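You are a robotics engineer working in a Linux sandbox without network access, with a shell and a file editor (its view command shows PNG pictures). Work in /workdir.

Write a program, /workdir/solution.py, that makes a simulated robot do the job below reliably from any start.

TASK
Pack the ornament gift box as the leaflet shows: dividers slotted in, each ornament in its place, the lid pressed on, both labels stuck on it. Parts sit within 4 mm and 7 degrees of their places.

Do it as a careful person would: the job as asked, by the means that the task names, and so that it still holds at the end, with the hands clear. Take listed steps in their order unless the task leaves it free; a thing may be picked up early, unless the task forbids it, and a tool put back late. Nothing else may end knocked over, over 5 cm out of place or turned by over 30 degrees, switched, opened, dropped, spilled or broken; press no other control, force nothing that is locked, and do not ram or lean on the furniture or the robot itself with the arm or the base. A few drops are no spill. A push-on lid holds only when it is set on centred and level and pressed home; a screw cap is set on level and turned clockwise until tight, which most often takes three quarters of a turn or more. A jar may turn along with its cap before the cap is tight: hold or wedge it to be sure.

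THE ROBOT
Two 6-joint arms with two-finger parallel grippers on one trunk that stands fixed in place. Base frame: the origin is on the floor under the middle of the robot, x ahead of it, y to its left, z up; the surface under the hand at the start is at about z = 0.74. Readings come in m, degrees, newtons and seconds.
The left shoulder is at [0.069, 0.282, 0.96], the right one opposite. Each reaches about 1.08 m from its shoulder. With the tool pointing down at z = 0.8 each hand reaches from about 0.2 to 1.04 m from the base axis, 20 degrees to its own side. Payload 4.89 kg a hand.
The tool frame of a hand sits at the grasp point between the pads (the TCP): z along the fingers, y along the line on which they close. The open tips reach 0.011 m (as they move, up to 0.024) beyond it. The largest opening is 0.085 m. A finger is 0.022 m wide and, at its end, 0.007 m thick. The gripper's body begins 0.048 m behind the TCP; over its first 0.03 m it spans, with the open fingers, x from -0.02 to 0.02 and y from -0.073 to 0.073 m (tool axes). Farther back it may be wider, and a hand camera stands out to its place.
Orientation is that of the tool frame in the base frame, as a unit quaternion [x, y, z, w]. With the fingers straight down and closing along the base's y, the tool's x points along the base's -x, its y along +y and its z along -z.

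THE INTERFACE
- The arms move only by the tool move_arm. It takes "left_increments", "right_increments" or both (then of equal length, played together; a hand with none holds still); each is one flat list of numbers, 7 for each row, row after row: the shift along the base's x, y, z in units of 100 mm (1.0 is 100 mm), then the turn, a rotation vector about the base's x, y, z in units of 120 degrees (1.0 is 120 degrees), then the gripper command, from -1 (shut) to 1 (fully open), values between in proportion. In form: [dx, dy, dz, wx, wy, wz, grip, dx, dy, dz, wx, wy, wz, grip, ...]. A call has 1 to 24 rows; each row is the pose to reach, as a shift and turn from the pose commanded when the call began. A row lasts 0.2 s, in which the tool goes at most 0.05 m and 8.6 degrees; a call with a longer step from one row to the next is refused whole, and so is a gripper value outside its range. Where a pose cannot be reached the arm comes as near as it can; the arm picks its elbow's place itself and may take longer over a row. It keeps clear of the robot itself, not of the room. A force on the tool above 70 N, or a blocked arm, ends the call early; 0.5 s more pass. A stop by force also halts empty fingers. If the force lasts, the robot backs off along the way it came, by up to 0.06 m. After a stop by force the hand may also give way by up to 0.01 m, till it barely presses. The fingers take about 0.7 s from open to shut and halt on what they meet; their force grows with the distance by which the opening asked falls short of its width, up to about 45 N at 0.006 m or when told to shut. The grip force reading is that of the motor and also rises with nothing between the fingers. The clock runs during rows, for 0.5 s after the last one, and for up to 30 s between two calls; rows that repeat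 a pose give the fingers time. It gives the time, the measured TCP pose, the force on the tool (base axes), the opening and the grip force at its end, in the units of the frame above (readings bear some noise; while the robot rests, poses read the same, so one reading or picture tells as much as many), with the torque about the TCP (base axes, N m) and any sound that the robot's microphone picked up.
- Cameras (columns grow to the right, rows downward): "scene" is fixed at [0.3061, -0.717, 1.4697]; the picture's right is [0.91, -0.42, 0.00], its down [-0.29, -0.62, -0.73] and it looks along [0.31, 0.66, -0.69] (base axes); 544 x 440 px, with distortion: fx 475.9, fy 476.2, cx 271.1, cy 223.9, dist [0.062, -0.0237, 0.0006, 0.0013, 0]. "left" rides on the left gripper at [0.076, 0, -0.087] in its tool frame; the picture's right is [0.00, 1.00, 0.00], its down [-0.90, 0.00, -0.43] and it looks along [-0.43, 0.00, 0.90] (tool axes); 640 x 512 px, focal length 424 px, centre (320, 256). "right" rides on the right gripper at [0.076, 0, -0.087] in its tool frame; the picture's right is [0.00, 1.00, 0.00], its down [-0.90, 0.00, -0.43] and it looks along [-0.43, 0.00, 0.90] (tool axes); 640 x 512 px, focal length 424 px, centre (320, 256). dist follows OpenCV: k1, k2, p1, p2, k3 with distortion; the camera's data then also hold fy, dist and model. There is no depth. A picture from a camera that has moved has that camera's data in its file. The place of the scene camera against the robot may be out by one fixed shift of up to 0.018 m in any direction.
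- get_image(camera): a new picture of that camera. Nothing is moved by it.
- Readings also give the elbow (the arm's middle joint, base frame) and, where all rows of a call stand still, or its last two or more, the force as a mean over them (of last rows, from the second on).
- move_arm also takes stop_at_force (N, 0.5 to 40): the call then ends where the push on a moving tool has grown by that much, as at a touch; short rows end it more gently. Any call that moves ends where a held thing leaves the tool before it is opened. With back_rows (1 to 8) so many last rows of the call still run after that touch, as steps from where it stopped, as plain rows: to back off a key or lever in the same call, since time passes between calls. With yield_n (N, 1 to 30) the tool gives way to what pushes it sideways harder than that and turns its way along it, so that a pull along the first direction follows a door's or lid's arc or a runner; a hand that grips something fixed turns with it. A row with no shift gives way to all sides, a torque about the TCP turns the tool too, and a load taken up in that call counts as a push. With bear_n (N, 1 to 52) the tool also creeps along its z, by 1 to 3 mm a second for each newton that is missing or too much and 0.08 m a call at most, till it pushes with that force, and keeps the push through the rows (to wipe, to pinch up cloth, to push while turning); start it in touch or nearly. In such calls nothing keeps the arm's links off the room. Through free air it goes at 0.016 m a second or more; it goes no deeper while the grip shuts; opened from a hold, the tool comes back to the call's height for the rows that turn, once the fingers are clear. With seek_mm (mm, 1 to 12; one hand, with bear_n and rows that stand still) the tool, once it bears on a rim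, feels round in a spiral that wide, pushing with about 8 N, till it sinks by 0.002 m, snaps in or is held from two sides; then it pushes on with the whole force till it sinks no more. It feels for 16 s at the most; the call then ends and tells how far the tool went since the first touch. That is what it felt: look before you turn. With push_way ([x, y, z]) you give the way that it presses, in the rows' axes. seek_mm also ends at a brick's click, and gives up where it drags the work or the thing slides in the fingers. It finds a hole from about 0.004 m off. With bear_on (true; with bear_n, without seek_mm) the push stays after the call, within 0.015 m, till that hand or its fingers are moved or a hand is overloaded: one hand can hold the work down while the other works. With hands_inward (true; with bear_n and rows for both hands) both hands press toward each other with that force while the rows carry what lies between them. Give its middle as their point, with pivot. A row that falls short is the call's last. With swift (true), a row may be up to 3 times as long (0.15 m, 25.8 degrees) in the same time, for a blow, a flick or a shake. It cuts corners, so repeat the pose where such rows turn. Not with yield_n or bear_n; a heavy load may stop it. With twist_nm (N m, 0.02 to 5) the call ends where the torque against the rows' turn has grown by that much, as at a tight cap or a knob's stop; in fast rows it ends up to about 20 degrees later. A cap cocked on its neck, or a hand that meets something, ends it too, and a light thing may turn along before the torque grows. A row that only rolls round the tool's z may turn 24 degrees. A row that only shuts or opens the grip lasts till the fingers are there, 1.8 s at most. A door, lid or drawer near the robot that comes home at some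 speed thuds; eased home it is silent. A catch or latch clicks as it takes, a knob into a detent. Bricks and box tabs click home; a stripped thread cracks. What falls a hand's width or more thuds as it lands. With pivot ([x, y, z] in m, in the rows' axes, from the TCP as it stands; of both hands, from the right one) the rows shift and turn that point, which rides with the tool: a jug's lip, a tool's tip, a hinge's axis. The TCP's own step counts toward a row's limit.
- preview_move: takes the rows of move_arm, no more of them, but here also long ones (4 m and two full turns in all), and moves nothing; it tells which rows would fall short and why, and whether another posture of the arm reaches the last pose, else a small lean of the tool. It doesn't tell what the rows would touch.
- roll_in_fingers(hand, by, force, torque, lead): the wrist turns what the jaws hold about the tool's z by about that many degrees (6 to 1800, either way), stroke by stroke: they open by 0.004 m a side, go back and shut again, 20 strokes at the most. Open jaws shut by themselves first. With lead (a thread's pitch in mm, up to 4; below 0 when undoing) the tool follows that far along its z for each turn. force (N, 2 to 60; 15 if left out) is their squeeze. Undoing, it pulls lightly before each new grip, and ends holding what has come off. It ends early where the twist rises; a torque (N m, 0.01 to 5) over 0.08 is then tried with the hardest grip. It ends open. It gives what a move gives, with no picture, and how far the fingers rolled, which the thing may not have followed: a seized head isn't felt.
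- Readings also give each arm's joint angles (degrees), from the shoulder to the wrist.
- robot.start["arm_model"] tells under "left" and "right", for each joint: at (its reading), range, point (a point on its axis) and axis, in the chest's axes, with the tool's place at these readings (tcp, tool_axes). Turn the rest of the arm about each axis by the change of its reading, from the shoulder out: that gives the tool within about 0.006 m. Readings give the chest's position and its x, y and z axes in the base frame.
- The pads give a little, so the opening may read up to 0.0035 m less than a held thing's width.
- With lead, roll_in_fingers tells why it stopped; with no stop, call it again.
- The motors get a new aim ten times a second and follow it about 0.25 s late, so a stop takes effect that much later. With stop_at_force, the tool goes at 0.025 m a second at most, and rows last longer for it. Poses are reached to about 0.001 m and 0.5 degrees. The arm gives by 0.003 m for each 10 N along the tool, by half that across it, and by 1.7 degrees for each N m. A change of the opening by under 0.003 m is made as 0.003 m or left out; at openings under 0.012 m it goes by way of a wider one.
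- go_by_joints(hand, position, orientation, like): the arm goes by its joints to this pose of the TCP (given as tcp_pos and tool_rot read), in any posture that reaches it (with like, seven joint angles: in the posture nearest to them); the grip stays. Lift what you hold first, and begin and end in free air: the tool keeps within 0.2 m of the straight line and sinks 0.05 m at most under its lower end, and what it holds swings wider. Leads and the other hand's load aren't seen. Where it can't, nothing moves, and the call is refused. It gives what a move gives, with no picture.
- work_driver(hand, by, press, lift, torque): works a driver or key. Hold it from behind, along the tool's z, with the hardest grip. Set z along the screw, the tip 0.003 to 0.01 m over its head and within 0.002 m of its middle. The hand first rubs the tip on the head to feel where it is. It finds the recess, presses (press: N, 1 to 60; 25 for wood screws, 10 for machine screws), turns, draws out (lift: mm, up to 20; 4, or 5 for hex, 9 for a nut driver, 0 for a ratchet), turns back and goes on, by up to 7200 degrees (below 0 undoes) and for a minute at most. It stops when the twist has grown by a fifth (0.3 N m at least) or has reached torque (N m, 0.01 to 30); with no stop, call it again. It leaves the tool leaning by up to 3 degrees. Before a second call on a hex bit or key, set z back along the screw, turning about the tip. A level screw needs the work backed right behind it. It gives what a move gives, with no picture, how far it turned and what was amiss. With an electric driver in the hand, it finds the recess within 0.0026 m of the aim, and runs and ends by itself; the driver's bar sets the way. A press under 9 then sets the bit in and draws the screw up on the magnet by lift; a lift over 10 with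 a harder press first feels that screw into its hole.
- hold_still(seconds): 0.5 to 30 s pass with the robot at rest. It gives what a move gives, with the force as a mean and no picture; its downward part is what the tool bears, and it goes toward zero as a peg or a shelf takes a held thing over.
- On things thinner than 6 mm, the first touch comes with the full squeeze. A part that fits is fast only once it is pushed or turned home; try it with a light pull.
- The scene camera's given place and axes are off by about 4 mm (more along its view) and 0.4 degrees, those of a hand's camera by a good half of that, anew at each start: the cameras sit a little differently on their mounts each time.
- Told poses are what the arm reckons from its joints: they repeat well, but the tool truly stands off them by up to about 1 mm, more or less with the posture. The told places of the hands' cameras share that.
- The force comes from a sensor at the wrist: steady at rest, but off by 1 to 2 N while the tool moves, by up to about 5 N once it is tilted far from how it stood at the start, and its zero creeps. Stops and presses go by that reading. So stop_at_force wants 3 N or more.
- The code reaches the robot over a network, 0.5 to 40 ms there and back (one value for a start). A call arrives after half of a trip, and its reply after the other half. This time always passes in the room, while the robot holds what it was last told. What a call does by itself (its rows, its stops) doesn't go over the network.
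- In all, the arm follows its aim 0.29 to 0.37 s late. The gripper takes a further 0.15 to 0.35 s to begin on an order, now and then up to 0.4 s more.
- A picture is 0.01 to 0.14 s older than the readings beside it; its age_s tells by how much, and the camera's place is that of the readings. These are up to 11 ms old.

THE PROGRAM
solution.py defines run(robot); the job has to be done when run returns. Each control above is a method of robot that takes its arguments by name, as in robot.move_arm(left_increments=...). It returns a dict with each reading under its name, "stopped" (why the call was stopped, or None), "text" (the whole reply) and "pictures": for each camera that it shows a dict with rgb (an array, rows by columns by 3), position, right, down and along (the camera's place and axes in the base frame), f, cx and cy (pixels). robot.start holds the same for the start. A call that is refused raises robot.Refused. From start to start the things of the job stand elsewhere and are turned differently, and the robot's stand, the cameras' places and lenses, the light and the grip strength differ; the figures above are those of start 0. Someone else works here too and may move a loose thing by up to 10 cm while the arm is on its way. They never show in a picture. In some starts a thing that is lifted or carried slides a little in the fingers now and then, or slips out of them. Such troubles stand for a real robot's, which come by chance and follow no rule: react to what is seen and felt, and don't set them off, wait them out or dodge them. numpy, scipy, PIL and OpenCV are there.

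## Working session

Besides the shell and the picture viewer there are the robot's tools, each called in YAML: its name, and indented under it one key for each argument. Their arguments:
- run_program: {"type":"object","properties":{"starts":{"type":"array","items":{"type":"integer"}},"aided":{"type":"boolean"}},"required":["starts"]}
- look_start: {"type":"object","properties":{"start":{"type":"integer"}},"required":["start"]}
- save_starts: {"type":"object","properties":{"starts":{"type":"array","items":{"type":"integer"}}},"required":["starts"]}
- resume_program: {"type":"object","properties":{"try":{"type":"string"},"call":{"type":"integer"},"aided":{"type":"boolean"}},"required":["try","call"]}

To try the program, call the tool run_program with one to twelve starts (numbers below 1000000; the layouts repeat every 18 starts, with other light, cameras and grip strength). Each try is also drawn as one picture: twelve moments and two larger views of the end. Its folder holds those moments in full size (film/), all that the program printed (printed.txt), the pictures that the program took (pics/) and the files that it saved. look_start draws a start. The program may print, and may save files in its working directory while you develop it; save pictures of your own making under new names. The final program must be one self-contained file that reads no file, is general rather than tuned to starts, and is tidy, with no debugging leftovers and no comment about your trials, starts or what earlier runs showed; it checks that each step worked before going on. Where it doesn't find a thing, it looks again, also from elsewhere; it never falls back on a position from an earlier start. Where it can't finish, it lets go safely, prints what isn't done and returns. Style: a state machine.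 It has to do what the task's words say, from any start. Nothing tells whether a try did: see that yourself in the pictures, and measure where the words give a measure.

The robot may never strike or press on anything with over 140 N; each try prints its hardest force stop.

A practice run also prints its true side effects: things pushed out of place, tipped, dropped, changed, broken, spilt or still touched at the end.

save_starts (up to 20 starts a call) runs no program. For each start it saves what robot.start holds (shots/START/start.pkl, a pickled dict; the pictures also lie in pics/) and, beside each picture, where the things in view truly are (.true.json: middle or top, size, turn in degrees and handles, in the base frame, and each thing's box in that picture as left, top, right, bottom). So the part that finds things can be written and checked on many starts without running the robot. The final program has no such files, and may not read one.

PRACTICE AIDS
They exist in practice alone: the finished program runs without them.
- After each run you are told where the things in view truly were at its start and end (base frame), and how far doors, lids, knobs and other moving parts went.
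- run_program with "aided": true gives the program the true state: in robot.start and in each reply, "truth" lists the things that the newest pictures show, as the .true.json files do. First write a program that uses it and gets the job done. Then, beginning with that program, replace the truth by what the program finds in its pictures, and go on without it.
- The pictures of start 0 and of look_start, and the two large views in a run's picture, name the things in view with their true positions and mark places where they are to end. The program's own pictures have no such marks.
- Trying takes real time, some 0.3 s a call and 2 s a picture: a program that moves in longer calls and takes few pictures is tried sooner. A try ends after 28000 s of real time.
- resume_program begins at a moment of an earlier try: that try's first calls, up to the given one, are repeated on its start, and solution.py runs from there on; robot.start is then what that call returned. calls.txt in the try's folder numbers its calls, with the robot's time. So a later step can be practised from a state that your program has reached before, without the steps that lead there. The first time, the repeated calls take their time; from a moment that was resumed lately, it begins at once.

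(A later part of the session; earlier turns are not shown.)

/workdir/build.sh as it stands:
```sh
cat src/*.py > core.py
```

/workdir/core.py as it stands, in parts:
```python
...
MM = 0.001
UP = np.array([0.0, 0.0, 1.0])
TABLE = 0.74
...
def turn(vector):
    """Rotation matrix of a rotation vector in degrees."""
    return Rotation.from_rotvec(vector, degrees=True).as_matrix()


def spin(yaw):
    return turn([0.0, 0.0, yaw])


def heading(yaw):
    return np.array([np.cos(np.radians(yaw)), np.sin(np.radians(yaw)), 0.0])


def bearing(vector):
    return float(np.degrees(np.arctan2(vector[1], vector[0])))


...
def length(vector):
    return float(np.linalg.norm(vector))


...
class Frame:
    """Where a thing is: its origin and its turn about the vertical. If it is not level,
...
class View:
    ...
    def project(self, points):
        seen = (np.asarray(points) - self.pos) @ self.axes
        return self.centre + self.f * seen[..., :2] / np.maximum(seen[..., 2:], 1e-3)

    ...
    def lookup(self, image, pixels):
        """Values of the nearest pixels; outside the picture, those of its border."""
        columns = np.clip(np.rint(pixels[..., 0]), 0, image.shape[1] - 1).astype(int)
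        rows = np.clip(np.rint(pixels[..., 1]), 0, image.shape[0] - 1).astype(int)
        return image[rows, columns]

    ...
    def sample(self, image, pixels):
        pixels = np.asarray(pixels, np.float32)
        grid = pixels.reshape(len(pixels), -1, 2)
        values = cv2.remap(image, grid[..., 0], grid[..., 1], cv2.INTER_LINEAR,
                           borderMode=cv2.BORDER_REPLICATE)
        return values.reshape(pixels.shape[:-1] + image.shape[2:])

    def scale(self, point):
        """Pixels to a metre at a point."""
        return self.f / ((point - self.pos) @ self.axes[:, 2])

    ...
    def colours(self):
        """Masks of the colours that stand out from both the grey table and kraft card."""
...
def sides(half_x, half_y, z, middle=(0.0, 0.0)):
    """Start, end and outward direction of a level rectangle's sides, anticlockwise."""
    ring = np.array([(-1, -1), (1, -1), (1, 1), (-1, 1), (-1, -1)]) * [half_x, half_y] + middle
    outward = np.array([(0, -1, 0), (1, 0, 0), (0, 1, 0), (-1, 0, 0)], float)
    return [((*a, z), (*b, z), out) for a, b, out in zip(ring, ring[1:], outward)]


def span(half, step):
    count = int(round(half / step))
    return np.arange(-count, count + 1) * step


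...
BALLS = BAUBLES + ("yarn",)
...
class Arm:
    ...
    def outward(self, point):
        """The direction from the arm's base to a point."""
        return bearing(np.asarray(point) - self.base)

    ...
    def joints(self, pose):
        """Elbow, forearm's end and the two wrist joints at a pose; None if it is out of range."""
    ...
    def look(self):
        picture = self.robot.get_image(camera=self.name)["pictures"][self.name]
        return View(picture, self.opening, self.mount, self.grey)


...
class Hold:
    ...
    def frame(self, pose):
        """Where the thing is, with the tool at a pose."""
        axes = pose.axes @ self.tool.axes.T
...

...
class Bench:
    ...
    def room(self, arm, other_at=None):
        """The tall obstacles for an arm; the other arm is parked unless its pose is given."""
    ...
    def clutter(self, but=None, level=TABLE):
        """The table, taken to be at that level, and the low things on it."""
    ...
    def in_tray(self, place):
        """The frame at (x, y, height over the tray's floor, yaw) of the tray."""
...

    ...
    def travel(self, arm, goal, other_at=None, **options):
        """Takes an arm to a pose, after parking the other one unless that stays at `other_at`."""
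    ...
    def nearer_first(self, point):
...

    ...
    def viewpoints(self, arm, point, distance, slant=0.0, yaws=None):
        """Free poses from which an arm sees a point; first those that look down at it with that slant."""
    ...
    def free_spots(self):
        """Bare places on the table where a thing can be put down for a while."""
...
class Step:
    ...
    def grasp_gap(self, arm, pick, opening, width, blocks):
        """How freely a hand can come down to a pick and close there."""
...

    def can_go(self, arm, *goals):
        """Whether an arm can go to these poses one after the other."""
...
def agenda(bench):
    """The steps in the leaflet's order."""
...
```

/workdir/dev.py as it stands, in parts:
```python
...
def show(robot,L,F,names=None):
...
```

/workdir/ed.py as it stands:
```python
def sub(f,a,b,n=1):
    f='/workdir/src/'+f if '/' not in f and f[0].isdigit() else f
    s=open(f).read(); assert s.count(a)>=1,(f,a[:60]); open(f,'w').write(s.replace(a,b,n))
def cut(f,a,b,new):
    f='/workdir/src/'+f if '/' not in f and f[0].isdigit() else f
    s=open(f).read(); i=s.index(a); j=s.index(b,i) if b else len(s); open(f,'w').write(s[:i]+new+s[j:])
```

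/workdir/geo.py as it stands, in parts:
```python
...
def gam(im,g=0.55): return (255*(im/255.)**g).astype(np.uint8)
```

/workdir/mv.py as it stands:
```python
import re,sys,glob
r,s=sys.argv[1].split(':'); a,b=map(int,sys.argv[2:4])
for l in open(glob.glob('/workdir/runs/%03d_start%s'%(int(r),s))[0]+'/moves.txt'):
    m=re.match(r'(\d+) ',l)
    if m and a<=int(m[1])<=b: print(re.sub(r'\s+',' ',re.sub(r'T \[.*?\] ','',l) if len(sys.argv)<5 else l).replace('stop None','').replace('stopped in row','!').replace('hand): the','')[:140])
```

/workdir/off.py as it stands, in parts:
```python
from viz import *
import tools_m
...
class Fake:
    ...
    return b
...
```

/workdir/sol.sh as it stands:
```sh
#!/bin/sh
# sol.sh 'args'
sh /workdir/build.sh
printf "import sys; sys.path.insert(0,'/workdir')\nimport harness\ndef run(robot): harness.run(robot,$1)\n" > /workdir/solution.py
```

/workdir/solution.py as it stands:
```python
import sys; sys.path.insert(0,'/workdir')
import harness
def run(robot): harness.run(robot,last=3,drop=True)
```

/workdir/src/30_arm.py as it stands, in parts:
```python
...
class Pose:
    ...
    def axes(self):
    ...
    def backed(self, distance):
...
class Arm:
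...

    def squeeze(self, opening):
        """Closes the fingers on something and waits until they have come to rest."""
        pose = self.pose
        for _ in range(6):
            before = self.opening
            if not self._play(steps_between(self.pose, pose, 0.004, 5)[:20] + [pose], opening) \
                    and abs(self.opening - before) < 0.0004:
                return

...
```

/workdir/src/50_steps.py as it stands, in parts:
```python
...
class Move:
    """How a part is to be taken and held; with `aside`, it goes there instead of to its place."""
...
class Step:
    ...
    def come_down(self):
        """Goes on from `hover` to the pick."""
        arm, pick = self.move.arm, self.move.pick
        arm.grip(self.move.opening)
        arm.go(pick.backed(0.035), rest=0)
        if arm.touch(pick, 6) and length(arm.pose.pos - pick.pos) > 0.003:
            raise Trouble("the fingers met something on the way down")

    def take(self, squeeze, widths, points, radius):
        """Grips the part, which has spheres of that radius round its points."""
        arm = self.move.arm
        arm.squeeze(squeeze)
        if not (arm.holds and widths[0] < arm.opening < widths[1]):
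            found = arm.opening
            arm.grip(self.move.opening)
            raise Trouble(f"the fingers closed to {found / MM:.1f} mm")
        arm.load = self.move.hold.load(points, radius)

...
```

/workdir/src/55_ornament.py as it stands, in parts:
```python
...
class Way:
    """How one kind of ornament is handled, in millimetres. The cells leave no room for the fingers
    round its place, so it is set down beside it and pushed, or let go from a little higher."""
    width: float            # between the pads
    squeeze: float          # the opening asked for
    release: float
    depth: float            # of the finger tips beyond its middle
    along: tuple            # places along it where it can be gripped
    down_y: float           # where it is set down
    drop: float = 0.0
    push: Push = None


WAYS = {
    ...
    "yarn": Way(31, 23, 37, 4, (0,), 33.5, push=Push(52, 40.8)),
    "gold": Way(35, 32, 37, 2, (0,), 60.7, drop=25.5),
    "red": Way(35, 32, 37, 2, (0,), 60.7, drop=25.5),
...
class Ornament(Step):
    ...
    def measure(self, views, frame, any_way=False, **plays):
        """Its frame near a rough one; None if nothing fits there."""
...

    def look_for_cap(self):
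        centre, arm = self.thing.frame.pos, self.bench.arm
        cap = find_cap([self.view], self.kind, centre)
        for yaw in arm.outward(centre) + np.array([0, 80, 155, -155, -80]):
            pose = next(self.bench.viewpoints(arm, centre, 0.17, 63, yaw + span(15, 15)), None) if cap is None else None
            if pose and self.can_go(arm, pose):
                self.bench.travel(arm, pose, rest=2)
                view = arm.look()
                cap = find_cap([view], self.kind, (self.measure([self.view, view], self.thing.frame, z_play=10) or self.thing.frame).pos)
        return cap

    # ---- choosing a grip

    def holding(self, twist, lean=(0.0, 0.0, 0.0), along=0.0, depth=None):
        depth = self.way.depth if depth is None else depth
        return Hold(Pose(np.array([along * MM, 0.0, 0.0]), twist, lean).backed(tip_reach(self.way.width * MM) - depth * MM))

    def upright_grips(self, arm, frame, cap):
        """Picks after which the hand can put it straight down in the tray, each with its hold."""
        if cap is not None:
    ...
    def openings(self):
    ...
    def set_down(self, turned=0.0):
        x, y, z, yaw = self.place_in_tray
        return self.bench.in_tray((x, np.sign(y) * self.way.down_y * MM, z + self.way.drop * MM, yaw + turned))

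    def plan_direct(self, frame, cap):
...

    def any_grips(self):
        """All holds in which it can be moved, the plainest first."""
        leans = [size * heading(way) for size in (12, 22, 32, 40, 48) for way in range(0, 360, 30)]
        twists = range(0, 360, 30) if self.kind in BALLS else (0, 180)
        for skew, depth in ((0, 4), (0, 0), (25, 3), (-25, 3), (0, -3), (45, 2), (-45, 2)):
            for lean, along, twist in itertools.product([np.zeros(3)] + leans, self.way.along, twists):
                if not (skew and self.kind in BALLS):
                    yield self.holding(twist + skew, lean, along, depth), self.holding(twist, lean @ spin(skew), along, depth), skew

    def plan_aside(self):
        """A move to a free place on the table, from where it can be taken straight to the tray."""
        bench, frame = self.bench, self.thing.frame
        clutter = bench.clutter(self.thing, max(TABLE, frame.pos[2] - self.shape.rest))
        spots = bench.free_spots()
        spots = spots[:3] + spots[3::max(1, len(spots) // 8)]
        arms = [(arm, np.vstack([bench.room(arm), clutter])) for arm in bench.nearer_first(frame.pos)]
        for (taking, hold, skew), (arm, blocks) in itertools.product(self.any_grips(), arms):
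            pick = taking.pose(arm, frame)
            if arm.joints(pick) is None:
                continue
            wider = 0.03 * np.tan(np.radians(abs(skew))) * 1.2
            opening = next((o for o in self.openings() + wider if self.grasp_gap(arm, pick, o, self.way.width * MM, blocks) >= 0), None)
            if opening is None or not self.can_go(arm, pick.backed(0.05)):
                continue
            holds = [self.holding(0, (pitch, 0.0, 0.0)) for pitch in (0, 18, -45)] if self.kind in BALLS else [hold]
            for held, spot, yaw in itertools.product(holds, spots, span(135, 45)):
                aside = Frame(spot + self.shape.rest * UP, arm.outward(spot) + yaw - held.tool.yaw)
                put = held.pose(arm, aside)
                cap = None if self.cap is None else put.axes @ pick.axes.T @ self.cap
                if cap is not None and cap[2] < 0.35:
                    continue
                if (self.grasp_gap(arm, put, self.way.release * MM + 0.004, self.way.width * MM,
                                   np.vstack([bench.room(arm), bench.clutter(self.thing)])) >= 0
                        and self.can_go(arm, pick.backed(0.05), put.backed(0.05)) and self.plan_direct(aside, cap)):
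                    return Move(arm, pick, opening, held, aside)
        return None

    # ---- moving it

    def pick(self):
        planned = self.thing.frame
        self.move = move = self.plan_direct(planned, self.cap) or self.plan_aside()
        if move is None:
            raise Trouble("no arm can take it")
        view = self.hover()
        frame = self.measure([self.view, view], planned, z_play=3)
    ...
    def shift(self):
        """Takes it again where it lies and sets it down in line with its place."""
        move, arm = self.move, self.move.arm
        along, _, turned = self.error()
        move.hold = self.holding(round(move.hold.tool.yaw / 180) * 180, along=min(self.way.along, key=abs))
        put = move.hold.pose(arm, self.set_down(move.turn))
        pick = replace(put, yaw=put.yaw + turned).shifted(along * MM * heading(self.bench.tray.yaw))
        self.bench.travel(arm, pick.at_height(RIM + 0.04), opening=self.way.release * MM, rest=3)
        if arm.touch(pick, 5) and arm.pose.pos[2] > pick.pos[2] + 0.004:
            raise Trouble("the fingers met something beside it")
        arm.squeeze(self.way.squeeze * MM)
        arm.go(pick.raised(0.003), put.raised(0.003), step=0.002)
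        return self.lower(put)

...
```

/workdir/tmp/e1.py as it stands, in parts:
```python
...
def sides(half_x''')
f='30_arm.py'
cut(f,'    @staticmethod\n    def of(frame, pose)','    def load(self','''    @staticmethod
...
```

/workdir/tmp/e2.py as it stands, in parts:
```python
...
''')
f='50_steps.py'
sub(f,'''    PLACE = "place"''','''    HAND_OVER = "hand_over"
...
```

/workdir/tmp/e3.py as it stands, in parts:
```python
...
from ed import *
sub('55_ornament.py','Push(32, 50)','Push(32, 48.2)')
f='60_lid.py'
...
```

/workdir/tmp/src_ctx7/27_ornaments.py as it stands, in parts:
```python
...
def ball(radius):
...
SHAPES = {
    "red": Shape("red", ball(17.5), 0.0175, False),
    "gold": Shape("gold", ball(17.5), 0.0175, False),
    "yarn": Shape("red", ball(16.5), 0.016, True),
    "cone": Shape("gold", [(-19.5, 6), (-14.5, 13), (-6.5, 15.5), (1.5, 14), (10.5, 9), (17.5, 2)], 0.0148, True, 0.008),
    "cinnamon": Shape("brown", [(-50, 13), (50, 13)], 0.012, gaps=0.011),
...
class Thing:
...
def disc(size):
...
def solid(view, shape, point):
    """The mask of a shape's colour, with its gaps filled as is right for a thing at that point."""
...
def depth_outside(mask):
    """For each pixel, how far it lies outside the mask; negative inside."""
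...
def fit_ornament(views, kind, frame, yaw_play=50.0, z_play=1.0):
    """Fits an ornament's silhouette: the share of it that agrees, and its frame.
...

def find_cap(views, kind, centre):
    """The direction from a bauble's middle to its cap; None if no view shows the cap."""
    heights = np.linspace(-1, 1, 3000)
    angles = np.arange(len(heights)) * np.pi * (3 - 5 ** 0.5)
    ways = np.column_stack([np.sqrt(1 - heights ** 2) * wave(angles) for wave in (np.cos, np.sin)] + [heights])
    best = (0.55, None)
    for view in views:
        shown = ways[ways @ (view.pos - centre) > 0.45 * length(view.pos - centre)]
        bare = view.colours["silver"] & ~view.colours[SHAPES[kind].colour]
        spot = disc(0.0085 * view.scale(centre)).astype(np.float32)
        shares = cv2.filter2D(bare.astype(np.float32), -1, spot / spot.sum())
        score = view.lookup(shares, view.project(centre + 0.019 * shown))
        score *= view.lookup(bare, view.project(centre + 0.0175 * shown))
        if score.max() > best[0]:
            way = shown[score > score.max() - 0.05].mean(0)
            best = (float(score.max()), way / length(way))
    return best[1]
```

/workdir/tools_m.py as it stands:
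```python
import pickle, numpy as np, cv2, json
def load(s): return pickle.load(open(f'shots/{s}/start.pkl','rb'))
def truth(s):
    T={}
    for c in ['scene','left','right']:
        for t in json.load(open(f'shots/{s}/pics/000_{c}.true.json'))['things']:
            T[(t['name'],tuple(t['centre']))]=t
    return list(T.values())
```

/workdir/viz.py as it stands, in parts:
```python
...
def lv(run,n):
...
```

View /workdir/tmp/a.png

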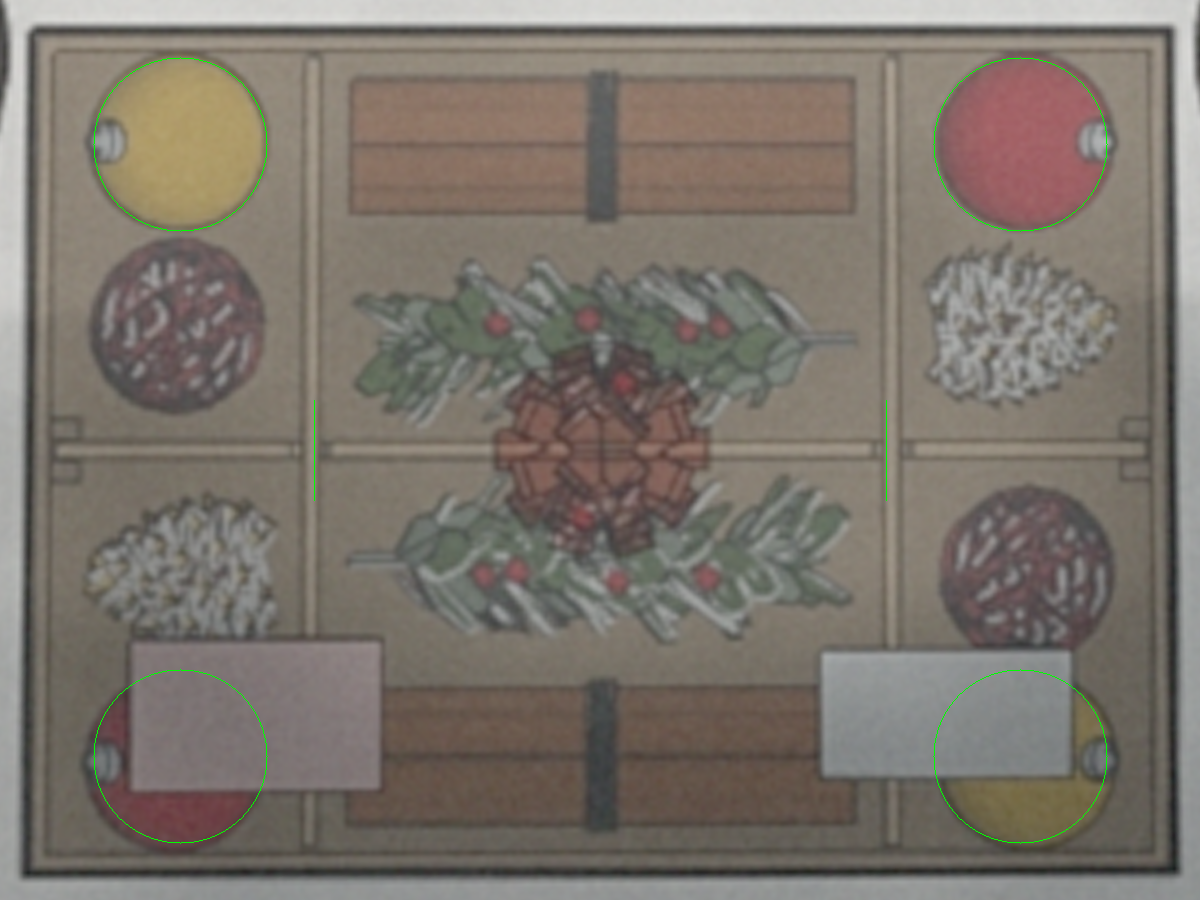

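```bash
cd /workdir && python3 - <<'E'
from ed import *
cut('27_ornaments.py','def find_cap(',None,'''def sphere_points(count=3000):
    heights, angles = np.linspace(-1, 1, count), np.arange(count) * np.pi * (3 - 5 ** 0.5)
    return np.column_stack([np.sqrt(1 - heights ** 2) * wave(angles) for wave in (np.cos, np.sin)] + [heights])


def find_cap(view, kind, centre):
    """The direction from a bauble's middle to its cap; None unless the cap shows in front of the ball."""
    ways = sphere_points()
    ways = ways[ways @ (view.pos - centre) > 0.45 * length(view.pos - centre)]
    bare = view.colours["silver"] & ~view.colours[SHAPES[kind].colour]
    spot = disc(0.0085 * view.scale(centre)).astype(np.float32)
    shares = cv2.filter2D(bare.astype(np.float32), -1, spot / spot.sum())
    score = view.lookup(shares, view.project(centre + 0.019 * ways))
    score *= view.lookup(bare, view.project(centre + 0.0175 * ways))
    if score.max() < 0.55:
        return None
    way = ways[score > score.max() - 0.05].mean(0)
    return way / length(way)


def find_low_cap(views, kind, frame):
    """The direction to a cap on the underside, from the bump that it makes on the ball's outline."""
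    ways = sphere_points()
    ways = ways[(ways[:, 2] > -0.7) & (ways[:, 2] < 0)]
    score = -0.1 * (ways[:, 2] + 0.65)
    for view in views:
        centre = fit_ornament([view], kind, frame, z_play=10)[1].pos
        sight = (view.pos - centre) / length(view.pos - centre)
        radial = ways - np.outer(ways @ sight, sight)
        radial /= np.linalg.norm(radial, axis=1, keepdims=True)

        def lightness(angles):
            points = [centre + r * radial @ turn(angle * sight) for r in (0.019, 0.0198) for angle in angles]
            return np.log(view.sample(view.smooth, view.project(points)).mean((0, -1)) + 10)

        middle, left, right = lightness((-8, -4, 0, 4, 8)), lightness((17, 21)), lightness((-17, -21))
        bump = np.maximum(middle - np.maximum(left, right), np.minimum(left, right) - middle).clip(0, 0.3)
        score += (bump - 0.04) * np.interp(np.abs(ways @ sight - 0.1), (0.35, 0.6), (1, 0))
    return score.max(), ways[score.argmax()]
''')
E
sh build.sh; cat > t_roll2.py <<'E'
from viz import *
R='runs/052_start2'; V={n:lv(R,n) for n in (280,282,284,286,289,291,293)}
f=fit_ornament([V[280],V[282]],'red',Frame(np.array([.645,.492,.7575]),0),z_play=10)[1]; print(f)
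for ns in [(282,),(284,),(286,),(289,),(291,),(293,),(282,284,286),(284,286),(282,284,286,289,291),(284,286,289)]:
    s,w=find_low_cap([V[n] for n in ns],'red',f); print(ns,'%.2f az %.0f tilt %.0f'%(s,bearing(w),np.degrees(np.arccos(w[2]))))
E
python3 t_roll2.py
```

```text
Frame(pos=array([0.645, 0.49 , 0.758]), yaw=np.float64(-0.19380631739391294), pitch=np.float64(0.0), roll=np.float64(0.0))
(282,) 0.14 az -176 tilt 132
(284,) 0.02 az -126 tilt 134
(286,) 0.12 az -14 tilt 133
(289,) 0.25 az 88 tilt 124
(291,) 0.26 az 94 tilt 130
(293,) 0.11 az 89 tilt 93
(282, 284, 286) 0.10 az -14 tilt 133
(284, 286) 0.10 az -14 tilt 133
(282, 284, 286, 289, 291) 0.47 az 88 tilt 124
(284, 286, 289) 0.25 az 88 tilt 124
```

```bash
cd /workdir && cat > t_roll3.py <<'E'
from viz import *
R='runs/052_start2'; V={n:lv(R,n) for n in (280,282,284,286,289,291,293)}
f=fit_ornament([V[280],V[282]],'red',Frame(np.array([.645,.492,.7575]),0),z_play=10)[1]
rows=[]
for n,v in V.items():
    c=fit_ornament([v],'red',f,z_play=10)[1].pos; s=(v.pos-c)/length(v.pos-c); e=np.cross(s,UP); e/=length(e); g=np.cross(s,e)
    th=np.radians(np.arange(0,360,1.)); r=np.arange(15,26,.25)*MM
    pts=c+r[:,None,None]*(np.cos(th)[:,None]*e+np.sin(th)[:,None]*g)
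    P=v.sample(v.rgb,v.project(pts))
    im=np.clip(gam(P[...,::-1],.7)*1.3,0,255).astype(np.uint8).copy()
    w=np.array([np.cos(np.radians(93))*.755,np.sin(np.radians(93))*.755,-.656]); a=int(np.degrees(np.arctan2(w@g,w@e))%360); im[-4:,a-1:a+2]=(0,255,0)
    print(n,'sin e %.2f'%(w@s), v.scale(c)*MM)
    rows.append(cv2.resize(im,None,fx=3,fy=2))
cv2.imwrite('tmp/a.png',np.vstack(rows))
E
python3 t_roll3.py
```

```text
280 sin e -0.63 1.8780640712889312
282 sin e -0.16 2.3188526898557407
284 sin e -0.92 2.356242087341967
286 sin e -0.70 2.330272878258138
289 sin e -0.37 2.3741714232705924
291 sin e -0.27 2.3657808573579016
293 sin e -0.57 2.2862881442048297
```

View /workdir/tmp/a.png

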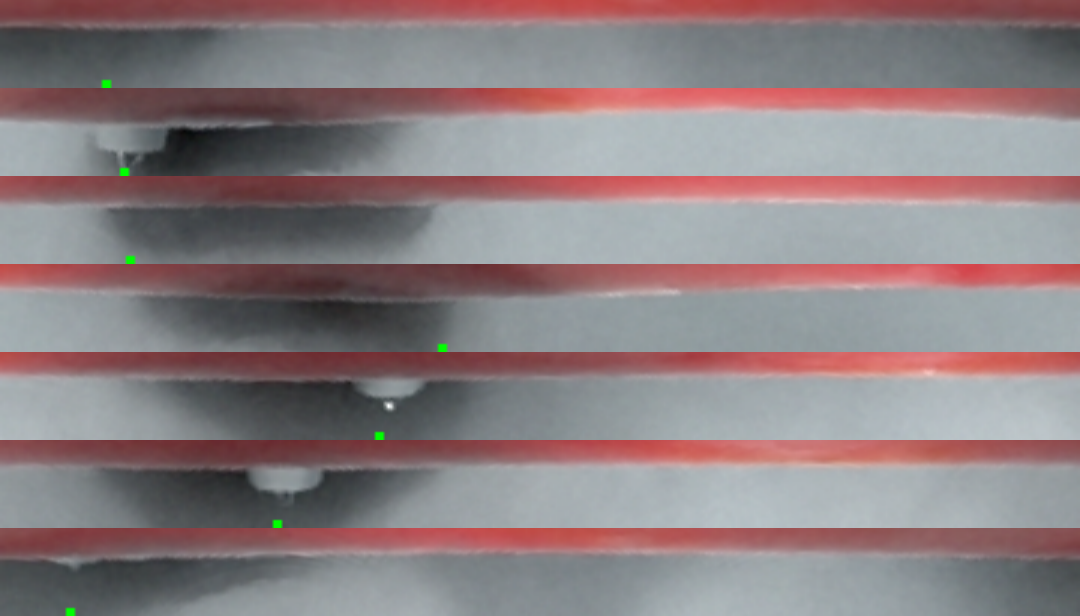

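```bash
cd /workdir && python3 - <<'E'
from ed import *
cut('27_ornaments.py','def find_low_cap(',None,'''def find_low_cap(views, kind, frame):
    """The score and direction of a cap on the underside, where it stands out light against the ball's shadow."""
    ways = sphere_points()
    ways = ways[(ways[:, 2] > -0.7) & (ways[:, 2] < 0)]
    score = -0.1 * (ways[:, 2] + 0.65)
    for view in views:
        centre = fit_ornament([view], kind, frame, z_play=10)[1].pos
        sight = (view.pos - centre) / length(view.pos - centre)
        radial = ways - np.outer(ways @ sight, sight)
        radial /= np.linalg.norm(radial, axis=1, keepdims=True)
        fan = np.array([radial @ turn(angle * sight) for angle in span(9, 3)])
        outside = depth_outside(solid(view, SHAPES[kind], centre)) / view.scale(centre)
        radius = 0.0175 - view.sample(outside, view.project(centre + 0.0175 * fan))[..., None]
        cap, beyond = (np.log(view.sample(view.smooth, view.project(centre + (radius + far) * fan)).mean(-1) + 10)
                       for far in (0.0014, 0.0042))
        bump = (cap - beyond).clip(0, 0.3).mean(0)
        score += (bump - 0.02) * np.interp(np.abs(ways @ sight - 0.1), (0.4, 0.65), (1, 0))
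    return score.max(), ways[score.argmax()]
''')
E
sh build.sh; python3 t_roll2.py
```

```text
Frame(pos=array([0.645, 0.49 , 0.758]), yaw=np.float64(-0.19380631739391294), pitch=np.float64(0.0), roll=np.float64(0.0))
(282,) 0.28 az 149 tilt 134
(284,) 0.25 az -168 tilt 131
(286,) 0.26 az 6 tilt 132
(289,) 0.23 az 92 tilt 125
(291,) 0.28 az 99 tilt 131
(293,) 0.28 az 147 tilt 130
(282, 284, 286) 0.43 az 169 tilt 134
(284, 286) 0.26 az 6 tilt 132
(282, 284, 286, 289, 291) 0.49 az 92 tilt 125
(284, 286, 289) 0.27 az 6 tilt 132
```

```bash
cd /workdir && python3 - <<'E'
from ed import *
cut('27_ornaments.py','def find_low_cap(',None,'''def find_low_cap(views, centre):
    """The score and direction of a cap on the underside, where it stands out light against the ball's shadow."""
    ways = sphere_points()
    ways = ways[(ways[:, 2] > -0.7) & (ways[:, 2] < 0)]
    score = -0.1 * (ways[:, 2] + 0.65)
    for view in views:
        sight = (view.pos - centre) / length(view.pos - centre)
        radial = ways - np.outer(ways @ sight, sight)
        radial /= np.linalg.norm(radial, axis=1, keepdims=True)

        def lightness(radius, angles):
            points = [centre + radius * radial @ turn(angle * sight) for angle in angles]
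            return np.log(view.sample(view.smooth, view.project(points)).mean(-1) + 10)

        cap = lightness(0.0192, span(8, 4))
        beside = np.minimum(*lightness(0.0192, (-21, 21)))
        bump = np.minimum(cap - lightness(0.023, span(8, 4)), cap - beside).clip(0, 0.3).mean(0)
        score += (bump - 0.02) * np.interp(np.abs(ways @ sight - 0.1), (0.4, 0.65), (1, 0))
    return score.max(), ways[score.argmax()]
''')
sub('/workdir/t_roll2.py',"find_low_cap([V[n] for n in ns],'red',f)","find_low_cap([V[n] for n in ns],fit_ornament([V[280]]+[V[n] for n in ns],'red',f,z_play=1)[1].pos)")
E
sh build.sh; python3 t_roll2.py
```

```text
Frame(pos=array([0.645, 0.49 , 0.758]), yaw=np.float64(-0.19380631739391294), pitch=np.float64(0.0), roll=np.float64(0.0))
(282,) 0.28 az 96 tilt 134
(284,) 0.00 az 96 tilt 134
(286,) 0.00 az 96 tilt 134
(289,) 0.25 az 88 tilt 108
(291,) 0.28 az 99 tilt 131
(293,) 0.00 az -42 tilt 134
(282, 284, 286) 0.28 az 96 tilt 134
(284, 286) 0.00 az 96 tilt 134
(282, 284, 286, 289, 291) 0.76 az 94 tilt 130
(284, 286, 289) 0.25 az 92 tilt 125
```

```bash
cd /workdir && python3 - <<'E'
from ed import *
sub('27_ornaments.py','(ways[:, 2] > -0.7) & (ways[:, 2] < 0)]','(ways[:, 2] > -0.68) & (ways[:, 2] < -0.4)]')
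cut('55_ornament.py','    def look_for_cap(','    # ---- choosing a grip','''    def look_for_cap(self):
        """The direction of a bauble's cap: seen from above or else from the sides. None if it does not show."""
        bench, views, low = self.bench, [self.view], (0.0, None)
        centre, arm = self.thing.frame.pos, bench.arm
        cap = find_cap(self.view, self.kind, centre)
        for yaw in arm.outward(centre) + np.array([0, 80, 155, -155, -80]):
            if cap is not None or low[0] > 0.2:
                break
            pose = next(bench.viewpoints(arm, centre, 0.17, 63, yaw + span(15, 15)), None)
            if pose and self.can_go(arm, pose):
                bench.travel(arm, pose, rest=2)
                views.append(arm.look())
                centre = (self.measure(views, self.thing.frame, z_play=3) or self.thing.frame).pos
                cap, low = find_cap(views[-1], self.kind, centre), find_low_cap(views, centre)
        return low[1] if cap is None and low[0] > 0.06 else cap

''')
sub('55_ornament.py','''    push: Push = None
''','''    push: Push = None
    beyond: float = 0.0     # along the cell, for as much as it rolls back
''')
sub('55_ornament.py','60.7, drop=25.5)','60.7, drop=25.5, beyond=1.6)',2)
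sub('55_ornament.py','''        return self.bench.in_tray((x, np.sign(y) * self.way.down_y * MM, z + self.way.drop * MM, yaw + turned))''',
'''        way = self.way
        return self.bench.in_tray((x + np.sign(x) * way.beyond * MM, np.sign(y) * way.down_y * MM,
                                   z + way.drop * MM, yaw + turned))''')
E
sh build.sh
cat > t_far.py <<'E'
from off import *
import time
b=bench('runs/052_start4',13); st=agenda(b)[13]
for t in b.things: print(t.kind,t.frame.pos,t.frame.yaw,t.blur)
print(b.leaflet,b.left_wall,b.tray)
st.thing=Thing('cinnamon',Frame(np.array([1.117,.328,.752]),-97.))
b.things=[t for t in b.things if t.kind!='cinnamon']+[st.thing]
arm=b.arms['left']; blocks=np.vstack([b.room(arm),b.clutter(st.thing)])
for size in (22,32,40,48,55,62):
  for way in range(-60,61,20):
    o=[]
    for along in (0,-28,28):
      for tw in (0,180):
        p=st.holding(tw,size*heading(way)@spin(-97),along,4).pose(arm,st.thing.frame)
        if arm.joints(p) is not None: o.append('%d/%d:%.0f'%(along,tw,1000*st.grasp_gap(arm,p,.04,.028,blocks)))
    if o: print(size,way,o)
E
python3 t_far.py; grep -A12 "^#13" runs/052_start4/log.txt | cut -c1-120
```

```text
sprig [0.628 0.402 0.757] 135.0 0.5099863451489641
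cinnamon [1.11  0.325 0.757] 82.5 0.5773880657335693
sprig [1.022 0.251 0.757] 120.0 0.5284690893408869
Frame(pos=array([ 0.987, -0.03 ,  0.74 ]), yaw=2.2759315484470686, pitch=0.0, roll=0.0) 0.61 Frame(pos=array([ 0.564, -0.007,  0.784]), yaw=np.float64(46.72646107374242), pitch=0.0, roll=0.0)
40 -20 ['28/0:-9', '28/180:-9']
40 0 ['0/0:-9', '0/180:-9', '-28/0:-9', '-28/180:-9', '28/0:-9', '28/180:-9']
48 -20 ['0/0:-12', '0/180:-12', '-28/0:-14', '-28/180:-14', '28/0:-12', '28/180:-12']
48 0 ['0/0:-11', '0/180:-11', '-28/0:-11', '-28/180:-11', '28/0:-11', '28/180:-11']
55 -20 ['0/0:-14', '0/180:-14', '-28/0:-22', '-28/180:-22', '28/0:-14', '28/180:-14']
55 0 ['0/0:-14', '0/180:-14', '-28/0:-14', '-28/180:-14', '28/0:-14', '28/180:-14']
55 20 ['-28/0:-14', '-28/180:-14']
62 -20 ['0/0:-20', '0/180:-20', '-28/0:-30', '-28/180:-30', '28/0:-20', '28/180:-20']
62 0 ['0/0:-23', '0/180:-23', '-28/0:-23', '-28/180:-23', '28/0:-23', '28/180:-23']
#13 the second cinnamon bundle  @364 t=660
   find>pick @366 cpu 0
the second cinnamon bundle: no arm can take it
   recover>check @366 cpu 0
   check>find @366 cpu 0 trayerr [ 0.2 -0.5 -0.3]
   find>pick @368 cpu 0
the second cinnamon bundle: no arm can take it
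   recover>check @369 cpu 0
   check>find @369 cpu 0 trayerr [ 0.2 -0.5 -0.3]
   find>pick @371 cpu 0
the second cinnamon bundle: no arm can take it
   recover>check @372 cpu 0
   check>find @372 cpu 0 trayerr [ 0.2 -0.5 -0.3]
```

```bash
cd /workdir && python3 - <<'E'
from ed import *
sub('55_ornament.py','''        for skew, depth in ((0, 4), (0, 0), (25, 3), (-25, 3), (0, -3), (45, 2), (-45, 2)):
''','''        for skew, depth in ((0, 4), (0, 0), (25, 3), (-25, 3), (0, -3), (45, 2), (-45, 2), (0, -5.5)):
''')
E
sh build.sh; cat >> t_far.py <<'E'
t0=time.time(); m=st.plan_aside(); print(time.time()-t0, m and (m.pick,m.opening,m.aside,m.hold))
for size in (34,36,38,40):
  for way in (-10,-5,0,5):
    for d in (0,-3,-5):
      p=st.holding(0,size*heading(way)@spin(-97),0,d).pose(arm,st.thing.frame)
      if arm.joints(p) is not None: print(size,way,d,['%.1f'%(1000*st.grasp_gap(arm,p,o,.028,blocks)) for o in (.034,.031)])
E
python3 t_far.py | tail -n +14
```

```text
2.686937093734741 (Pose(pos=array([1.099, 0.33 , 0.774]), yaw=-97.0, lean=array([39.702, -4.875,  0.   ])), np.float64(0.034), Frame(pos=array([ 0.707, -0.13 ,  0.752]), yaw=np.float64(-175.36710704323974), pitch=0.0, roll=0.0), Hold(tool=Pose(pos=array([-0.   , -0.018,  0.022]), yaw=0, lean=array([ 0., 40.,  0.]))))
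38 -10 0 ['-3.5', '-2.7']
38 -10 -3 ['-1.1', '-0.3']
38 -10 -5 ['0.5', '1.2']
38 -5 0 ['-3.3', '-2.6']
38 -5 -3 ['-1.0', '-0.2']
38 -5 -5 ['0.6', '1.3']
38 0 0 ['-3.8', '-3.1']
38 0 -3 ['-1.5', '-0.7']
38 0 -5 ['0.1', '0.8']
38 5 -5 ['-0.3', '0.5']
40 -10 0 ['-4.1', '-3.3']
40 -10 -3 ['-1.8', '-1.0']
40 -10 -5 ['-0.3', '0.5']
40 -5 0 ['-4.0', '-3.2']
40 -5 -3 ['-1.7', '-0.9']
40 -5 -5 ['-0.2', '0.6']
40 0 0 ['-4.5', '-3.7']
40 0 -3 ['-2.2', '-1.4']
40 0 -5 ['-0.7', '0.1']
40 5 0 ['-4.9', '-4.1']
40 5 -3 ['-2.6', '-1.8']
40 5 -5 ['-1.1', '-0.3']
```

```bash
cd /workdir && python3 - <<'E'
from ed import *
cut('55_ornament.py','    def any_grips(','    # ---- moving it','''    def any_grips(self):
        """All grips with which it can be moved, the plainest first: the hold as the fingers come down and as they
        have closed, the opening that this takes in addition, and how far a finger may give way on the table."""
        leans = [np.zeros(3)] + [size * heading(way) for size in (12, 22, 32, 40, 48) for way in range(0, 360, 30)]
        twists = range(0, 360, 30) if self.kind in BALLS else (0, 180)
        for skew, depth, give in ((0, 4, 0), (0, 0, 0), (25, 3, 0), (-25, 3, 0), (45, 2, 0), (-45, 2, 0), (0, -1, 5.5)):
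            for lean, along, twist in itertools.product(leans, self.way.along, twists):
                if not (skew and self.kind in BALLS):
                    yield (self.holding(twist + skew, lean, along, depth),
                           self.holding(twist, lean @ spin(skew), along, depth),
                           0.036 * np.tan(np.radians(abs(skew))), give * MM)

    def plan_aside(self):
        """A move to a free place on the table, from where it can be taken straight to the tray."""
        bench, frame, width = self.bench, self.thing.frame, self.way.width * MM
        clutter = bench.clutter(self.thing, max(TABLE, frame.pos[2] - self.shape.rest))
        spots = bench.free_spots()
        spots = spots[:3] + spots[3::max(1, len(spots) // 8)]
        arms = [(arm, np.vstack([bench.room(arm), clutter]), np.vstack([bench.room(arm), bench.clutter(self.thing)]))
                for arm in bench.nearer_first(frame.pos)]
        for (taking, hold, wider, give), (arm, here, there) in itertools.product(self.any_grips(), arms):
            pick = taking.pose(arm, frame)
            opening = arm.joints(pick) and next(
                (o for o in self.openings() + wider if self.grasp_gap(arm, pick.backed(give), o, width, here) >= 0), None)
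            if not opening or not self.can_go(arm, pick.backed(0.05)):
                continue
            holds = [self.holding(0, (pitch, 0.0, 0.0)) for pitch in (0, 18, -45)] if self.kind in BALLS else [hold]
            for held, spot, yaw in itertools.product(holds, spots, span(135, 45)):
                aside = Frame(spot + self.shape.rest * UP, arm.outward(spot) + yaw - held.tool.yaw)
                put = held.pose(arm, aside)
                cap = None if self.cap is None else put.axes @ pick.axes.T @ self.cap
                if ((cap is None or cap[2] > 0.35)
                        and self.grasp_gap(arm, put.backed(1.2 * give), self.way.release * MM + 0.004, width, there) >= 0
                        and self.can_go(arm, pick.backed(0.05), put.backed(0.05)) and self.plan_direct(aside, cap)):
                    return Move(arm, pick, opening, held, aside)
        return None

''')
sub('30_arm.py','''    def squeeze(self, opening):
        """Closes the fingers on something and waits until they have come to rest."""
        pose = self.pose
''','''    def squeeze(self, opening, pose):
        """Closes the fingers on something at a pose and waits until they have come to rest."""
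''')
sub('50_steps.py','arm.squeeze(squeeze)','arm.squeeze(squeeze, self.move.pick)')
sub('50_steps.py','length(arm.pose.pos - pick.pos) > 0.003:','length(arm.pose.pos - pick.pos) > 0.0045:')
sub('55_ornament.py','arm.squeeze(self.way.squeeze * MM)','arm.squeeze(self.way.squeeze * MM, arm.pose)')
E
sh build.sh; python3 t_far.py | sed -n 14p; sh sol.sh "first=13,last=13,restore='/workdir/runs/052_start4/state13.pkl'"
```

```text
2.3623669147491455 (Pose(pos=array([1.102, 0.33 , 0.771]), yaw=-97.0, lean=array([39.702, -4.875,  0.   ])), np.float64(0.034), Frame(pos=array([ 0.707, -0.13 ,  0.752]), yaw=np.float64(-175.36710704323974), pitch=0.0, roll=0.0), Hold(tool=Pose(pos=array([-0.   , -0.016,  0.019]), yaw=0, lean=array([ 0., 40.,  0.]))))
```

resume_program:
  try: "052_start4"
  call: 364
  aided: true

```text
start 4: the program ran to its end; ended at 748 s after 43 calls; force stops 0; side effects: none; picture: runs/058_start4/film.png
truly, at the start (base frame, m): large kraft tray middle [0.58, -0.016, 0.762], turned -130.0 degrees; long divider middle [0.894, -0.064, 0.764], turned -90.0 degrees; short divider middle [0.928, -0.064, 0.764], turned -90.0 degrees; short divider middle [0.962, -0.064, 0.764], turned -90.0 degrees; red bauble middle [0.552, 0.286, 0.76], turned 63.0 degrees; red bauble middle [0.726, 0.196, 0.764], turned 8.0 degrees; gold bauble middle [0.784, 0.003, 0.76], turned 159.0 degrees; gold bauble middle [0.81, 0.098, 0.76], turned -7.0 degrees; red yarn ball middle [0.557, 0.189, 0.756], turned -68.0 degrees; red yarn ball middle [0.729, 0.39, 0.76], turned 122.0 degrees; gilded pine cone middle [0.815, 0.37, 0.759], turned 178.0 degrees; gilded pine cone middle [0.811, 0.25, 0.759], turned -2.0 degrees; berry sprig middle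 [0.638, 0.401, 0.757], turned 46.0 degrees; cinnamon bundle middle [1.117, 0.328, 0.752], turned -97.0 degrees; berry sprig middle [1.03, 0.25, 0.754], turned 27.0 degrees; cinnamon bundle middle [0.913, 0.184, 0.756], turned -153.0 degrees
truly, at the end (base frame, m): large kraft tray middle [0.566, -0.009, 0.762], turned -133.0 degrees; long divider middle [0.567, -0.008, 0.762], turned -133.0 degrees; short divider middle [0.607, 0.033, 0.762], turned 137.0 degrees; short divider middle [0.528, -0.05, 0.762], turned 137.0 degrees; red bauble middle [0.553, -0.113, 0.763], turned 129.0 degrees; red bauble middle [0.582, 0.095, 0.763], turned -169.0 degrees; gold bauble middle [0.671, 0.012, 0.763], turned 142.0 degrees; gold bauble middle [0.465, -0.028, 0.763], turned 142.0 degrees; red yarn ball middle [0.64, 0.035, 0.76], turned 17.0 degrees; red yarn ball middle [0.491, -0.053, 0.76], turned -8.0 degrees; gilded pine cone middle [0.527, -0.088, 0.76], turned -45.0 degrees; gilded pine cone middle [0.604, 0.068, 0.76], turned 136.0 degrees; berry sprig middle [0.638, 0.4, 0.757], turned 46.0 degrees; cinnamon bundle middle [0.611, -0.051, 0.756], turned -134.0 degrees; berry sprig middle [1.03, 0.25, 0.754], turned 27.0 degrees; cinnamon bundle middle [0.52, 0.033, 0.756], turned -132.0 degrees
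The box is packed.
calls 407 pics 8 t 747.9
```

```bash
cd /workdir && cut -c1-140 runs/058_start4/log.txt; python3 mv.py 58:4 368 384; sh sol.sh "first=11,last=11,restore='/workdir/runs/052_start2/state11.pkl'"
```

```text
#13 the second cinnamon bundle  @364 t=0
   find>pick @366 cpu 0
   pick>set_aside @374 cpu 2 left lean 40 yaw 83 open 34 w 25.2 ASIDE
   set_aside>find @378 cpu 0
   find>pick @381 cpu 0
   pick>place @389 cpu 0 right lean 0 yaw -41 open 42 w 28.0 
   place>check @398 cpu 1 trayerr [ 1.6  0.4 -0.3]
   check>correct @400 cpu 0 err [  0.8 -12.7  -0.2] trayerr [ 1.4 -0.  -0.4] TRUE [ -0.3 -12.3   0. ] tilt 0
   correct>check @404 cpu 0
   check>done @406 cpu 0 err [ 0.6  1.3 -1.2] trayerr [ 1.5 -0.1 -0.4] TRUE [-0.   1.2 -1. ] tilt 0
The box is packed.
calls 407 pics 8 t 747.9
369 l t672 [1068.5 333.9 810.7] F [2.3 2.6 0.4] w 34.0 rows 2  
370 l t673 [1079.6 333. 798.7] F [2.3 2.6 0.9] w 34.0 rows 1  
371 l t676 [1101.2 330.7 771.7] F [1.8 2.5 1.8] w 33.6 rows 9 stop 6 
372 l t677 [1101.7 330. 771. ] F [2.5 2.6 0.5] w 25.2 rows 2  
373 l t678 [1101.7 330.1 771. ] F [2.6 2.6 0.3] w 25.2 rows 2  
374 l t680 [1063.3 335.1 817.1] F [2.1 2.9 0.1] w 25.2 rows 5  
375 l t685 [ 717.1 -118.5 805.6] F [-1. -0.2 0. ] w 25.2 rows 22  
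376 l t687 [ 716.5 -118.4 770.9] F [-1.5 -0.3 0.6] w 25.2 rows 9 stop 4 
377 l t688 [ 717.4 -118.1 771.5] F [-0.9 -0.9 2.1] w 34.8 rows 2  
378 l t690 [737.6 -93.8 809. ] F [-1.5 -0.4 -0.2] w 34.8 rows 5  
379 l t694 [ 399.7 349.6 1079.8] F [0.2 1. 1.3] w 34.8 rows 18  
380 r t699 [ 730.7 -132.2 862.1] F [1.2 0.7 0.1] w 85.2 rows 16  
382 r t702 [ 708.1 -128.9 822. ] F [ 0.8 0.4 -0.1] w 85.2 rows 11  
384 r t704 [ 708. -128.9 822. ] F [0.3 0.4 0. ] w 42.0 rows 2  
```

resume_program:
  try: "052_start2"
  call: 278
  aided: true

```text
start 2: the program ran to its end; ended at 741 s after 30 calls; force stops 0; side effects: none; picture: runs/059_start2/film.png
truly, at the start (base frame, m): large kraft tray middle [0.46, 0.019, 0.762], turned 175.0 degrees; long divider middle [0.673, -0.016, 0.764], turned -73.0 degrees; short divider middle [0.705, -0.006, 0.764], turned -73.0 degrees; short divider middle [0.738, 0.003, 0.764], turned -73.0 degrees; red bauble middle [0.395, 0.298, 0.76], turned -24.0 degrees; red bauble middle [0.645, 0.492, 0.756], turned 125.0 degrees; gold bauble middle [0.338, 0.161, 0.76], turned -31.0 degrees; gold bauble middle [0.508, 0.212, 0.764], turned 23.0 degrees; red yarn ball middle [0.727, 0.388, 0.76], turned 85.0 degrees; red yarn ball middle [0.717, 0.463, 0.756], turned 27.0 degrees; gilded pine cone middle [0.623, 0.37, 0.759], turned 180.0 degrees; gilded pine cone middle [0.623, 0.25, 0.759], turned 0.0 degrees; berry sprig middle [0.812, 0.305, 0.754], turned -7.0 degrees; cinnamon bundle middle [0.437, 0.448, 0.752], turned -158.0 degrees; berry sprig middle [0.678, 0.248, 0.758], turned 0.0 degrees; cinnamon bundle middle [0.741, 0.188, 0.756], turned 81.0 degrees
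truly, at the end (base frame, m): large kraft tray middle [0.457, 0.016, 0.762], turned 174.0 degrees; long divider middle [0.456, 0.016, 0.762], turned 174.0 degrees; short divider middle [0.399, 0.021, 0.762], turned -96.0 degrees; short divider middle [0.513, 0.01, 0.762], turned -95.0 degrees; red bauble middle [0.368, -0.037, 0.763], turned -21.0 degrees; red bauble middle [0.645, 0.492, 0.756], turned 125.0 degrees; gold bauble middle [0.379, 0.084, 0.763], turned -65.0 degrees; gold bauble middle [0.536, -0.053, 0.763], turned -122.0 degrees; red yarn ball middle [0.375, 0.048, 0.76], turned 84.0 degrees; red yarn ball middle [0.536, -0.017, 0.76], turned 26.0 degrees; gilded pine cone middle [0.542, 0.033, 0.76], turned 83.0 degrees; gilded pine cone middle [0.37, -0.001, 0.76], turned -94.0 degrees; berry sprig middle [0.812, 0.305, 0.754], turned -7.0 degrees; cinnamon bundle middle [0.437, 0.448, 0.752], turned -158.0 degrees; berry sprig middle [0.678, 0.248, 0.758], turned 0.0 degrees; cinnamon bundle middle [0.741, 0.188, 0.756], turned 81.0 degrees
Not done: the second red bauble (no arm can take it)
calls 308 pics 12 t 740.7
```

```bash
cd /workdir && head -8 runs/059_start2/log.txt | cut -c1-140; python3 - <<'E'
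from ed import *
sub('55_ornament.py','''        """A move to a free place on the table, from where it can be taken straight to the tray."""
''','''        """A move to a free place on the table; if it can be, one from where it can be taken straight to the tray."""
''')
cut('55_ornament.py','''                if ((cap is None or cap[2] > 0.35)''','    # ---- moving it','''                upright = cap is None or cap[2] > 0.35
                if ((upright or not halfway and cap[2] > self.cap[2] - 0.03)
                        and self.grasp_gap(arm, put.backed(1.2 * give), self.way.release * MM + 0.004, width, there) >= 0
                        and self.can_go(arm, pick.backed(0.05), put.backed(0.05))):
                    if upright and self.plan_direct(aside, cap):
                        return Move(arm, pick, opening, held, aside)
                    halfway = halfway or Move(arm, pick, opening, held, aside)
        return halfway

''')
sub('55_ornament.py','''                for arm in bench.nearer_first(frame.pos)]
        for (taking''','''                for arm in bench.nearer_first(frame.pos)]
        halfway = None
        for (taking''')
E
sh build.sh; cat > t_far.py <<'E'
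from off import *
import time
b=bench('runs/052_start2',11); st=agenda(b)[11]
print(b.left_wall)
for pos,az in (((.645,.49),94),((.62,.15),0),((.56,.33),180),((.7,-.2),-90),((.7,-.2),0),((.7,-.2),180),((.7,-.2),90)):
    st.thing=Thing('red',Frame(np.array([*pos,.7575]),0.)); st.cap=.755*heading(az)-.656*UP
    b.things=[t for t in b.things if t.kind!='red']+[st.thing]
    t0=time.time(); m=st.plan_aside(); put=m and m.hold.pose(m.arm,m.aside)
    print('%.1f'%(time.time()-t0), m and (m.arm.name,m.pick.lean,round(m.pick.yaw),m.aside.pos,put.lean,(put.axes@m.pick.axes.T@st.cap)[2]))
E
python3 t_far.py
```

```text
#11 the second red bauble  @278 t=0
   find>pick @282 cpu 0
the second red bauble: no arm can take it
   recover>check @283 cpu 0
   check>find @283 cpu 0 trayerr [0.1 0.1 0.4]
   find>pick @287 cpu 0
the second red bauble: no arm can take it
   recover>check @288 cpu 0
0.655
28.1 ('left', array([0., 0., 0.]), 0, array([0.4  , 0.2  , 0.757]), array([0., 0., 0.]), np.float64(-0.656))
13.0 ('left', array([-19.053,  11.   ,   0.   ]), -180, array([0.4  , 0.2  , 0.757]), array([44.001,  9.429,  0.   ]), np.float64(0.3983063275260612))
8.6 ('left', array([22.,  0.,  0.]), 0, array([0.4  , 0.2  , 0.757]), array([44.001,  9.429,  0.   ]), np.float64(0.43866154214792774))
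17.0 ('right', array([ -0., -32.,   0.]), 0, array([0.4  , 0.2  , 0.757]), array([-12.6,  43.2,   0. ]), np.float64(-0.6762830040490266))
17.0 ('right', array([ -0., -32.,   0.]), 0, array([0.4  , 0.2  , 0.757]), array([0., 0., 0.]), np.float64(-0.5563195514449951))
16.8 ('right', array([ -0., -32.,   0.]), 0, array([0.4  , 0.2  , 0.757]), array([0., 0., 0.]), np.float64(-0.5563195514449952))
17.0 ('right', array([ -0., -32.,   0.]), 0, array([0.4  , 0.2  , 0.757]), array([0., 0., 0.]), np.float64(-0.15623050762374113))
```

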